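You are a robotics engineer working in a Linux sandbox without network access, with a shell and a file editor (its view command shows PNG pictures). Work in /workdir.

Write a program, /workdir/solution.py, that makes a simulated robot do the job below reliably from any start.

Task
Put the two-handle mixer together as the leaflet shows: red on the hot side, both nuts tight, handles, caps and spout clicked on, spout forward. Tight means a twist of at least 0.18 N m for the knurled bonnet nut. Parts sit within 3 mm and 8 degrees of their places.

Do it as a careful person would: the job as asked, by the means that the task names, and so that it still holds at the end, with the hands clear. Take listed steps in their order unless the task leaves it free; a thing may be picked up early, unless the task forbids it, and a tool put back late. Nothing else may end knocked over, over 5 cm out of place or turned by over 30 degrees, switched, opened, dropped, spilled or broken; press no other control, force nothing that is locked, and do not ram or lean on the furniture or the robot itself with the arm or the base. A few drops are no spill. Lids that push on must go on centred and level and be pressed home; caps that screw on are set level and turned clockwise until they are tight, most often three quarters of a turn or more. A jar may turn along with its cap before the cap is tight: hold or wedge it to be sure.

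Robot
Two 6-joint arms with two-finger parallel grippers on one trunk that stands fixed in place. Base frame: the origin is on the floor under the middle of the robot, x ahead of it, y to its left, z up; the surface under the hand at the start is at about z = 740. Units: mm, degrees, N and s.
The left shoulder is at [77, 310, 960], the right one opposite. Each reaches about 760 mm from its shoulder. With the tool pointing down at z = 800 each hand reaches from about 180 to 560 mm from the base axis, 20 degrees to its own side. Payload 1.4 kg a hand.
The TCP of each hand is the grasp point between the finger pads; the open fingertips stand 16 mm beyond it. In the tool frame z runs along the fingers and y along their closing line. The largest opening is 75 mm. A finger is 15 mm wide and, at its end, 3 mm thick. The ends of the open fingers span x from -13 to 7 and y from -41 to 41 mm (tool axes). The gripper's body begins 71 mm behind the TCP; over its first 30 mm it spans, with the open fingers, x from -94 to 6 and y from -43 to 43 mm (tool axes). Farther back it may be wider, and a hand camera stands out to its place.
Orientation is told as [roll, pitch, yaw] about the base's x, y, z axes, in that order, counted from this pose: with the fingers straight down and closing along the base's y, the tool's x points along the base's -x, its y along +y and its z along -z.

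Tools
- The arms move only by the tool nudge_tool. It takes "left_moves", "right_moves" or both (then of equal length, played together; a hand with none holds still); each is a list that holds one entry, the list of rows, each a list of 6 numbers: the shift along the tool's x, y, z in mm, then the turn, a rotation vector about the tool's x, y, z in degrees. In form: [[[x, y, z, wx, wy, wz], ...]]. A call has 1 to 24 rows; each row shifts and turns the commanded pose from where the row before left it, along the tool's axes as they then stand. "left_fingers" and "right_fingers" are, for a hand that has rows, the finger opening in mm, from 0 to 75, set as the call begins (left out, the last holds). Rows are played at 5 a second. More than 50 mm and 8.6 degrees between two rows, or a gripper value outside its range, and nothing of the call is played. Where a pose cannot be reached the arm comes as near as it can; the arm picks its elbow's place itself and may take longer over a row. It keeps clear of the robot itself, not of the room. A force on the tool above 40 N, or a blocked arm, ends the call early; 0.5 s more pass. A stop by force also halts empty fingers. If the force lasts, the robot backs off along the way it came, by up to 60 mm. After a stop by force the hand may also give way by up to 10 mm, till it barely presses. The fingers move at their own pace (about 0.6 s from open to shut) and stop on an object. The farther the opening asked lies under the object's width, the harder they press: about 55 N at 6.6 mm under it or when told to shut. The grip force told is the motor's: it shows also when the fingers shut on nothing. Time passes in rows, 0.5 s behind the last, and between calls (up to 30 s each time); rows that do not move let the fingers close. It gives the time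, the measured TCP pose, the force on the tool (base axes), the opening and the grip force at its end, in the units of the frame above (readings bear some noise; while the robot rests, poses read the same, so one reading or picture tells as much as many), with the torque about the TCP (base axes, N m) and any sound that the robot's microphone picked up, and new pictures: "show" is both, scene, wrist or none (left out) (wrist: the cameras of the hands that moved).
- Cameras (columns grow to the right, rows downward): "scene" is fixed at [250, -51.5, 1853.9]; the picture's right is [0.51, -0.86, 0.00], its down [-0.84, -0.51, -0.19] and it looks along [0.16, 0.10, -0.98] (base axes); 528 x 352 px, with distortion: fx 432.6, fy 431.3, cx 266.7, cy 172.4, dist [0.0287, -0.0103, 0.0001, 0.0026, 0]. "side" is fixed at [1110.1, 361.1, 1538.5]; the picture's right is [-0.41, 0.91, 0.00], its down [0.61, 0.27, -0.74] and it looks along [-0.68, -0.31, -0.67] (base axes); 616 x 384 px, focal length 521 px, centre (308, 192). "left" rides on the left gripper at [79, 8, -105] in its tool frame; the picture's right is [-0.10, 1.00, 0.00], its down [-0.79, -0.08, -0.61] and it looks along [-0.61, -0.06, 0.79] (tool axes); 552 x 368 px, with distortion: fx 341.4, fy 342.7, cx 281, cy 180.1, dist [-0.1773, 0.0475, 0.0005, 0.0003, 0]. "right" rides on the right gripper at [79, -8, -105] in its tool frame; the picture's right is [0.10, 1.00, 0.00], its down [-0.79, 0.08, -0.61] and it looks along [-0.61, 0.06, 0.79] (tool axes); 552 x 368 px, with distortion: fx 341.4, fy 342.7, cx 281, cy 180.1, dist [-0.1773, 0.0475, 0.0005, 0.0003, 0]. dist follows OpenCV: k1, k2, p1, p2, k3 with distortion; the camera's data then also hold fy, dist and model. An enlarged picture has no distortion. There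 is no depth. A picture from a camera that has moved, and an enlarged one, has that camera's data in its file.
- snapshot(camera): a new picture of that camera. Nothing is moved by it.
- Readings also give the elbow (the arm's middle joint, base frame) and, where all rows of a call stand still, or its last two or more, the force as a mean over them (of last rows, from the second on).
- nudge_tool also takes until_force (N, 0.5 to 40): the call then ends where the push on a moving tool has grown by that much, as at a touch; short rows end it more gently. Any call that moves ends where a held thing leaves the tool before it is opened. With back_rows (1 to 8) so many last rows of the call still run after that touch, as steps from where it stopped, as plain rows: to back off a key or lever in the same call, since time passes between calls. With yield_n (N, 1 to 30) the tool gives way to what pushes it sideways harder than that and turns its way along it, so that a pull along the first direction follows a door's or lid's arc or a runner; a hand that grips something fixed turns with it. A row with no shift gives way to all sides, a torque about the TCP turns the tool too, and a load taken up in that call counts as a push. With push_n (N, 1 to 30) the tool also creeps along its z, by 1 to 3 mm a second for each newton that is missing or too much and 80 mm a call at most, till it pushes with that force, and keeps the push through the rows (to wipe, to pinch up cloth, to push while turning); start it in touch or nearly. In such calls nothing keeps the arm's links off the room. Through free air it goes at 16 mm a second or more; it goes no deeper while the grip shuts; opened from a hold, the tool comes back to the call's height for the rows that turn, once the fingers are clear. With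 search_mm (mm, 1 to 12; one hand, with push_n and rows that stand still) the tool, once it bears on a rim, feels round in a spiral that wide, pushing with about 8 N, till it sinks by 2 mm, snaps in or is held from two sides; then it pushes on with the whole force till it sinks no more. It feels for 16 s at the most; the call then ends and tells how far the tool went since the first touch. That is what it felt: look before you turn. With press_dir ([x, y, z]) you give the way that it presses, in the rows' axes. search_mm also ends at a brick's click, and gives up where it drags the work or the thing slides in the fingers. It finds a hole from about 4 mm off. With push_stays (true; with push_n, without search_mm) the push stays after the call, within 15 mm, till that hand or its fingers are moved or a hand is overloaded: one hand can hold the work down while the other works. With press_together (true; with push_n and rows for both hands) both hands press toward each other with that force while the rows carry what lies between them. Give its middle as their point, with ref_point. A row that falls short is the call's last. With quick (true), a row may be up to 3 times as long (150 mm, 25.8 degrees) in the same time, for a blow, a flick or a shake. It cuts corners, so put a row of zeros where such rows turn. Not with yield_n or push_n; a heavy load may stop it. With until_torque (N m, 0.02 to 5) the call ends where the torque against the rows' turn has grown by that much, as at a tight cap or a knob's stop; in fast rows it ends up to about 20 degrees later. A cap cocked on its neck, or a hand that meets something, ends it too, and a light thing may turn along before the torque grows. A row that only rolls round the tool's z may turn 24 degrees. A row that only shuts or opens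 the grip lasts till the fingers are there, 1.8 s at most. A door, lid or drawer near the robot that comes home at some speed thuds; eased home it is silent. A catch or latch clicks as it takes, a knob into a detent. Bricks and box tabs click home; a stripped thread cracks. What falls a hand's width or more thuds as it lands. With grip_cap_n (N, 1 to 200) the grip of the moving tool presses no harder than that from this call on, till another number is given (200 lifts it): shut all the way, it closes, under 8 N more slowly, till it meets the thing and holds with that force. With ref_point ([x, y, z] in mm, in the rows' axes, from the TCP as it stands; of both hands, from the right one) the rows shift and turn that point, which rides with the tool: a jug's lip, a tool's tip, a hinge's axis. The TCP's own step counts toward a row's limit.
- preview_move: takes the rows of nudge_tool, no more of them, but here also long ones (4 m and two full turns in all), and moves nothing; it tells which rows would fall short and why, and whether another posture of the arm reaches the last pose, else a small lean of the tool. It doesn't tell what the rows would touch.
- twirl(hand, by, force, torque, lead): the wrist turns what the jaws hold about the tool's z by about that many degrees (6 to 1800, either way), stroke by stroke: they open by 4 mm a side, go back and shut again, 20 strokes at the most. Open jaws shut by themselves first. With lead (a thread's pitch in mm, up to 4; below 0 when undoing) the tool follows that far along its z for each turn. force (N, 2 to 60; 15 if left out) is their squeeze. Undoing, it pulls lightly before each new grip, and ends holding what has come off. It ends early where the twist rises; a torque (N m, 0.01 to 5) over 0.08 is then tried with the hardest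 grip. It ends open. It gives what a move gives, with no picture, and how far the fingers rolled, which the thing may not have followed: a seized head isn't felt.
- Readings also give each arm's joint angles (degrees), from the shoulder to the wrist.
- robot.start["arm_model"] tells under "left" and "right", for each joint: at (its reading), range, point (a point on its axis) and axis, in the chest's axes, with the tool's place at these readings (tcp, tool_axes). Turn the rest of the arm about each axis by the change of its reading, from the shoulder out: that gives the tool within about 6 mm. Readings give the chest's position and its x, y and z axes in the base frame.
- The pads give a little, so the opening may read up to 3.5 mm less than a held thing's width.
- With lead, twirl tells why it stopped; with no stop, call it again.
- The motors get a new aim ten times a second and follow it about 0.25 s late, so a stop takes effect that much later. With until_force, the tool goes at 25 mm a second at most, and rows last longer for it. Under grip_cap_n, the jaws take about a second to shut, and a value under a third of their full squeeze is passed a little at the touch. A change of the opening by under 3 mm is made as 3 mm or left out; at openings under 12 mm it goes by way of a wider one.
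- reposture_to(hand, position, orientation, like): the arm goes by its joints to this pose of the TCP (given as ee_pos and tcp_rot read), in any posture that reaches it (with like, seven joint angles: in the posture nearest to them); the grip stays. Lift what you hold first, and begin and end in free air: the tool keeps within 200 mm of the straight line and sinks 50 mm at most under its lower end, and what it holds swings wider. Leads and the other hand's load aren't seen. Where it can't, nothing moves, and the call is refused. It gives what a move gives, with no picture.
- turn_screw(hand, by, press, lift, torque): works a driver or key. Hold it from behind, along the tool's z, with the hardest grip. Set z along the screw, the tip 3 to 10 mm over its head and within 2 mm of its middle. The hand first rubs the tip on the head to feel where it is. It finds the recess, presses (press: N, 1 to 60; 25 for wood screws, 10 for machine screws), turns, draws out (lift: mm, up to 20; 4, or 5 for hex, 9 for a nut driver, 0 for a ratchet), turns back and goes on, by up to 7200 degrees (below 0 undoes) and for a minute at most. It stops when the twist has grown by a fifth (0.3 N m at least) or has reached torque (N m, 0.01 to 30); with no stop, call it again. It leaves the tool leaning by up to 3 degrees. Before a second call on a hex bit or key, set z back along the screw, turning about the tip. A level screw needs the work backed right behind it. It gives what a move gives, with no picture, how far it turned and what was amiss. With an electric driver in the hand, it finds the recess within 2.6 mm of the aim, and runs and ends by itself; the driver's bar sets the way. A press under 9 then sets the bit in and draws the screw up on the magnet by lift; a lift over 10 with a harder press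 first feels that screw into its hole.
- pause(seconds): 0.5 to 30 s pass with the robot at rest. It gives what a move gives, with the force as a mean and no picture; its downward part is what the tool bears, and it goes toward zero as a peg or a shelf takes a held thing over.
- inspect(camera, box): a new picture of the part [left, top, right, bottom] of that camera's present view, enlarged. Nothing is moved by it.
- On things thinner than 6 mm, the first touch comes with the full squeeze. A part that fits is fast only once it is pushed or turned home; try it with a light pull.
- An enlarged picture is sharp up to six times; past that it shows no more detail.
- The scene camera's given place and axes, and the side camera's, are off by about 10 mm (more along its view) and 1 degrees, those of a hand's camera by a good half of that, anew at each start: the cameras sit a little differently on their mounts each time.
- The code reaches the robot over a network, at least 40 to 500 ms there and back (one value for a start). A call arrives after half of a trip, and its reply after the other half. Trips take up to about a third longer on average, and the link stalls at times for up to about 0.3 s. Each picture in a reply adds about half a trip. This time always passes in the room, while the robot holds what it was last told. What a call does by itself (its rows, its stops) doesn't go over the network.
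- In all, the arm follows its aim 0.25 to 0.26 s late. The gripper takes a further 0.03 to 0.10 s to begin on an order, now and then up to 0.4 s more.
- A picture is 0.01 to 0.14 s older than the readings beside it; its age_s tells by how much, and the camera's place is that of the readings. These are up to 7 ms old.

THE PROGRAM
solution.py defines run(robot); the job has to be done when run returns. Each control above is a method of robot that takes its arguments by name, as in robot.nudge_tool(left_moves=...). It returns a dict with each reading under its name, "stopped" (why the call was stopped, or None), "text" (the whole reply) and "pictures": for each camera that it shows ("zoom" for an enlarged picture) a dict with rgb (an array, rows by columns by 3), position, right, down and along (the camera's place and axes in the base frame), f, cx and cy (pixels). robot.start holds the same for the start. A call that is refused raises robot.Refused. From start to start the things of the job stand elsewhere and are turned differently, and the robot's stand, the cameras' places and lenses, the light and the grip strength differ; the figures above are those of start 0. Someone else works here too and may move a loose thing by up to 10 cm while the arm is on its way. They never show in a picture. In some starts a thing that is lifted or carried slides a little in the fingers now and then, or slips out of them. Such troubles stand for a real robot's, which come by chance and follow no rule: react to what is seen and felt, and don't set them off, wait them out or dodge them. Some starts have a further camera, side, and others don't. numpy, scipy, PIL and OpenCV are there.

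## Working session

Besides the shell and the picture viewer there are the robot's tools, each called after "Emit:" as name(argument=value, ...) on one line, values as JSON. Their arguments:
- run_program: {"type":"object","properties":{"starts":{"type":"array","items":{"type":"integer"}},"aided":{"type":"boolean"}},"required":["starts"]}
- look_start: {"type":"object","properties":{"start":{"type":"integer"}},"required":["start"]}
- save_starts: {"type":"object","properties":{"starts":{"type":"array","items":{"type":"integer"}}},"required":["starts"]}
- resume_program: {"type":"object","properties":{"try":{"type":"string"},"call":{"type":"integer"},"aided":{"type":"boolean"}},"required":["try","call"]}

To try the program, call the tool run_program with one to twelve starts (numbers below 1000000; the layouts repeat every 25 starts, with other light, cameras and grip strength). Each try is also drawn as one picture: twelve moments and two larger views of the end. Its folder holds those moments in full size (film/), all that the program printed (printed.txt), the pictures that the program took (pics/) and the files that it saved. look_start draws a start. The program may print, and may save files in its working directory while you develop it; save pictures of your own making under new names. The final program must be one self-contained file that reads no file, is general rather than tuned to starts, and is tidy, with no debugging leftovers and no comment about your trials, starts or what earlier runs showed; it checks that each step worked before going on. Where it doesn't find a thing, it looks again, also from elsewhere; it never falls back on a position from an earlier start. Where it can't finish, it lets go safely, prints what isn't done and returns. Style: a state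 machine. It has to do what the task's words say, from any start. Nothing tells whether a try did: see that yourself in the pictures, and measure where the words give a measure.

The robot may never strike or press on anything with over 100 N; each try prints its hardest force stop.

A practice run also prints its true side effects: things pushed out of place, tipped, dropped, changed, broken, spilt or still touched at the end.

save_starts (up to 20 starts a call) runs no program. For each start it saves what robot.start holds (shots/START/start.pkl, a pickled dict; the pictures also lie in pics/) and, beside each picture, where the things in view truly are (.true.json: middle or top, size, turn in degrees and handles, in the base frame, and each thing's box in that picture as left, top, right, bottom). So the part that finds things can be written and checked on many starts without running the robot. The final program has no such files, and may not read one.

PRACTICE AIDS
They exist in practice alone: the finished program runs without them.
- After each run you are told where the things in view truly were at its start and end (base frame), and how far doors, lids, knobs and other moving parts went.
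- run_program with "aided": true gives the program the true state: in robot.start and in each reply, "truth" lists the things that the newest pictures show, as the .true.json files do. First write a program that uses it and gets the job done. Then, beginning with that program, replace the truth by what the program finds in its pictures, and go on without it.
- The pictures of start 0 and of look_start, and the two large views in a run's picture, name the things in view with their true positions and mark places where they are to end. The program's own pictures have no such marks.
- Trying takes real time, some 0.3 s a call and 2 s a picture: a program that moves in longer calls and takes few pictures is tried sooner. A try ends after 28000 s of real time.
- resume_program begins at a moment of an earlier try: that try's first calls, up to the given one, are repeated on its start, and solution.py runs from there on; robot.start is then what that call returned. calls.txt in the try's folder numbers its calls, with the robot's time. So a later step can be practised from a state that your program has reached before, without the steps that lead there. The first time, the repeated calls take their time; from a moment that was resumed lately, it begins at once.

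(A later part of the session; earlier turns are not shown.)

View /workdir/tmp/a.png

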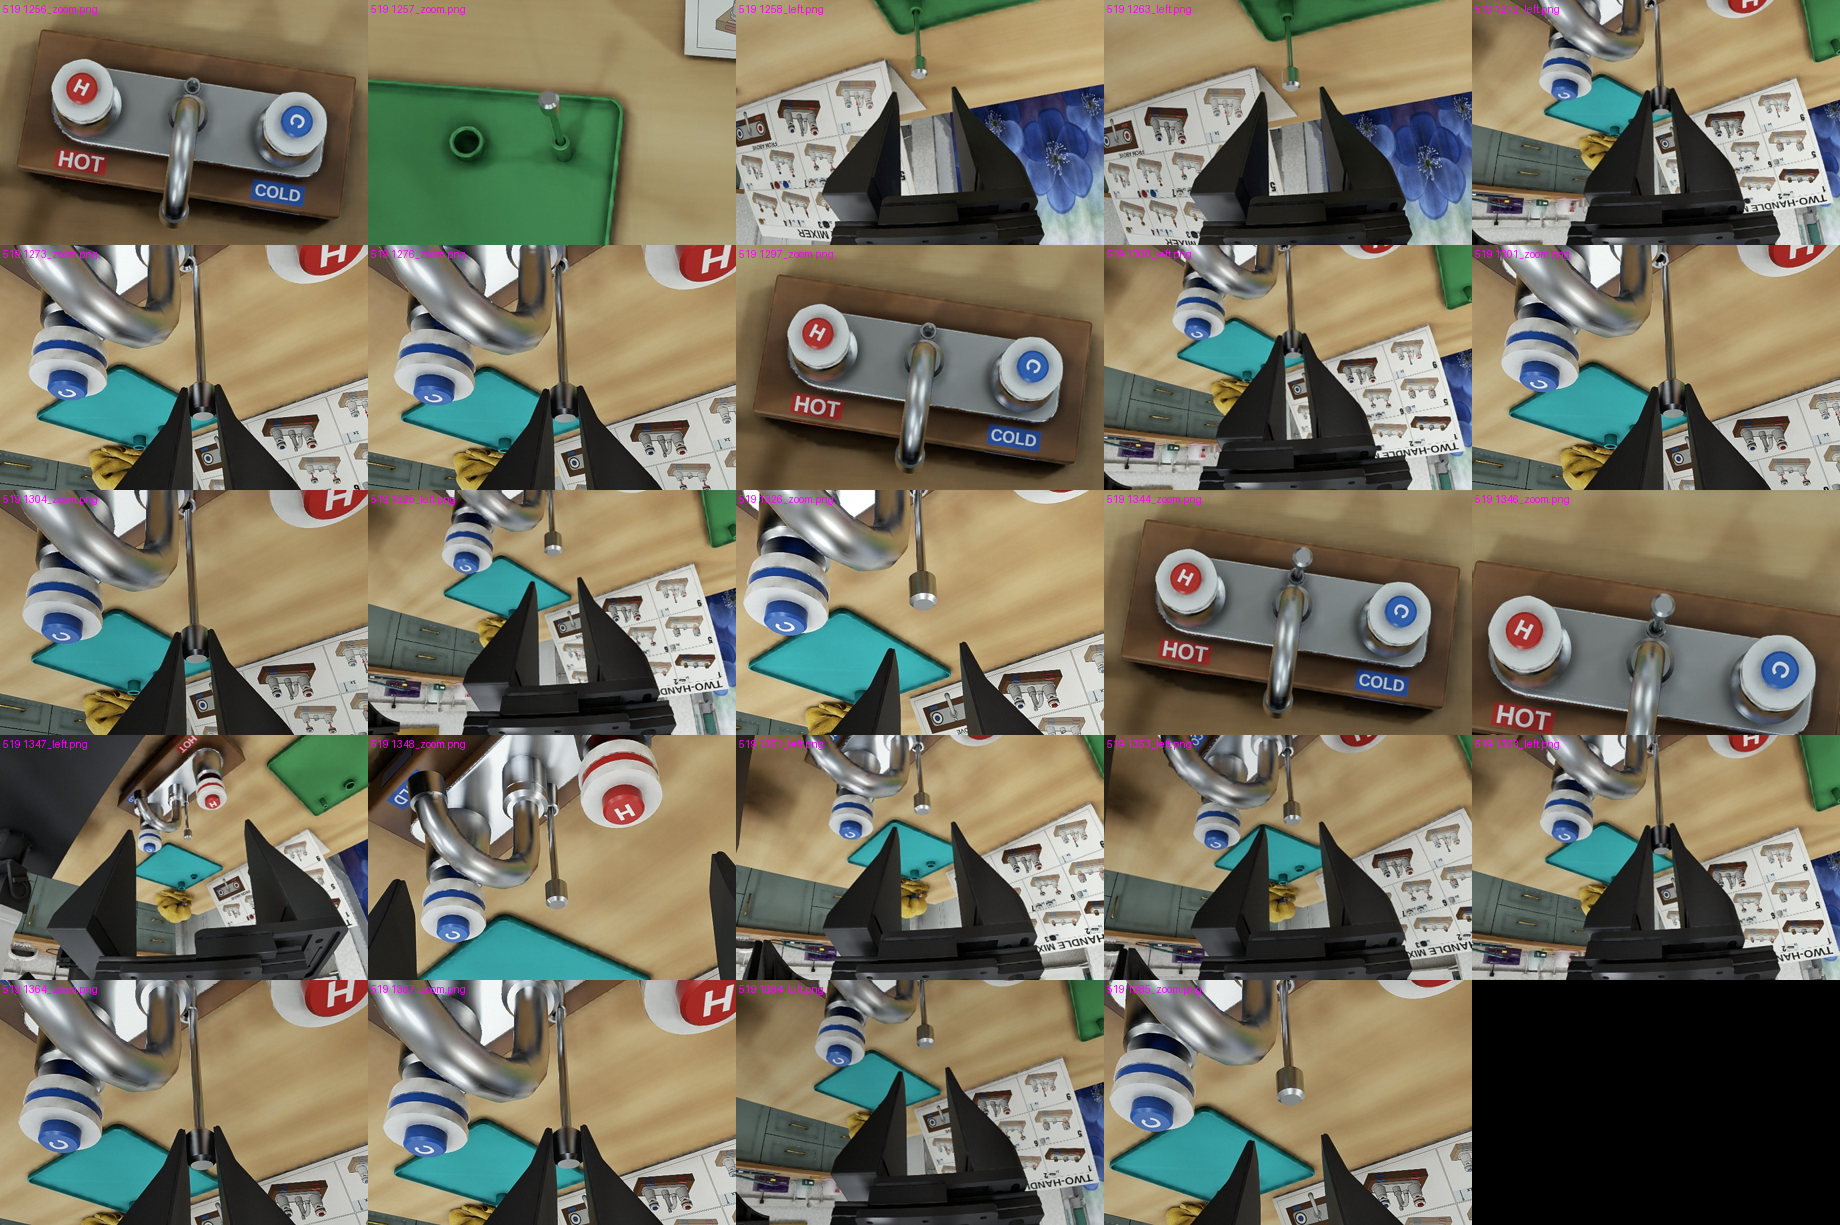

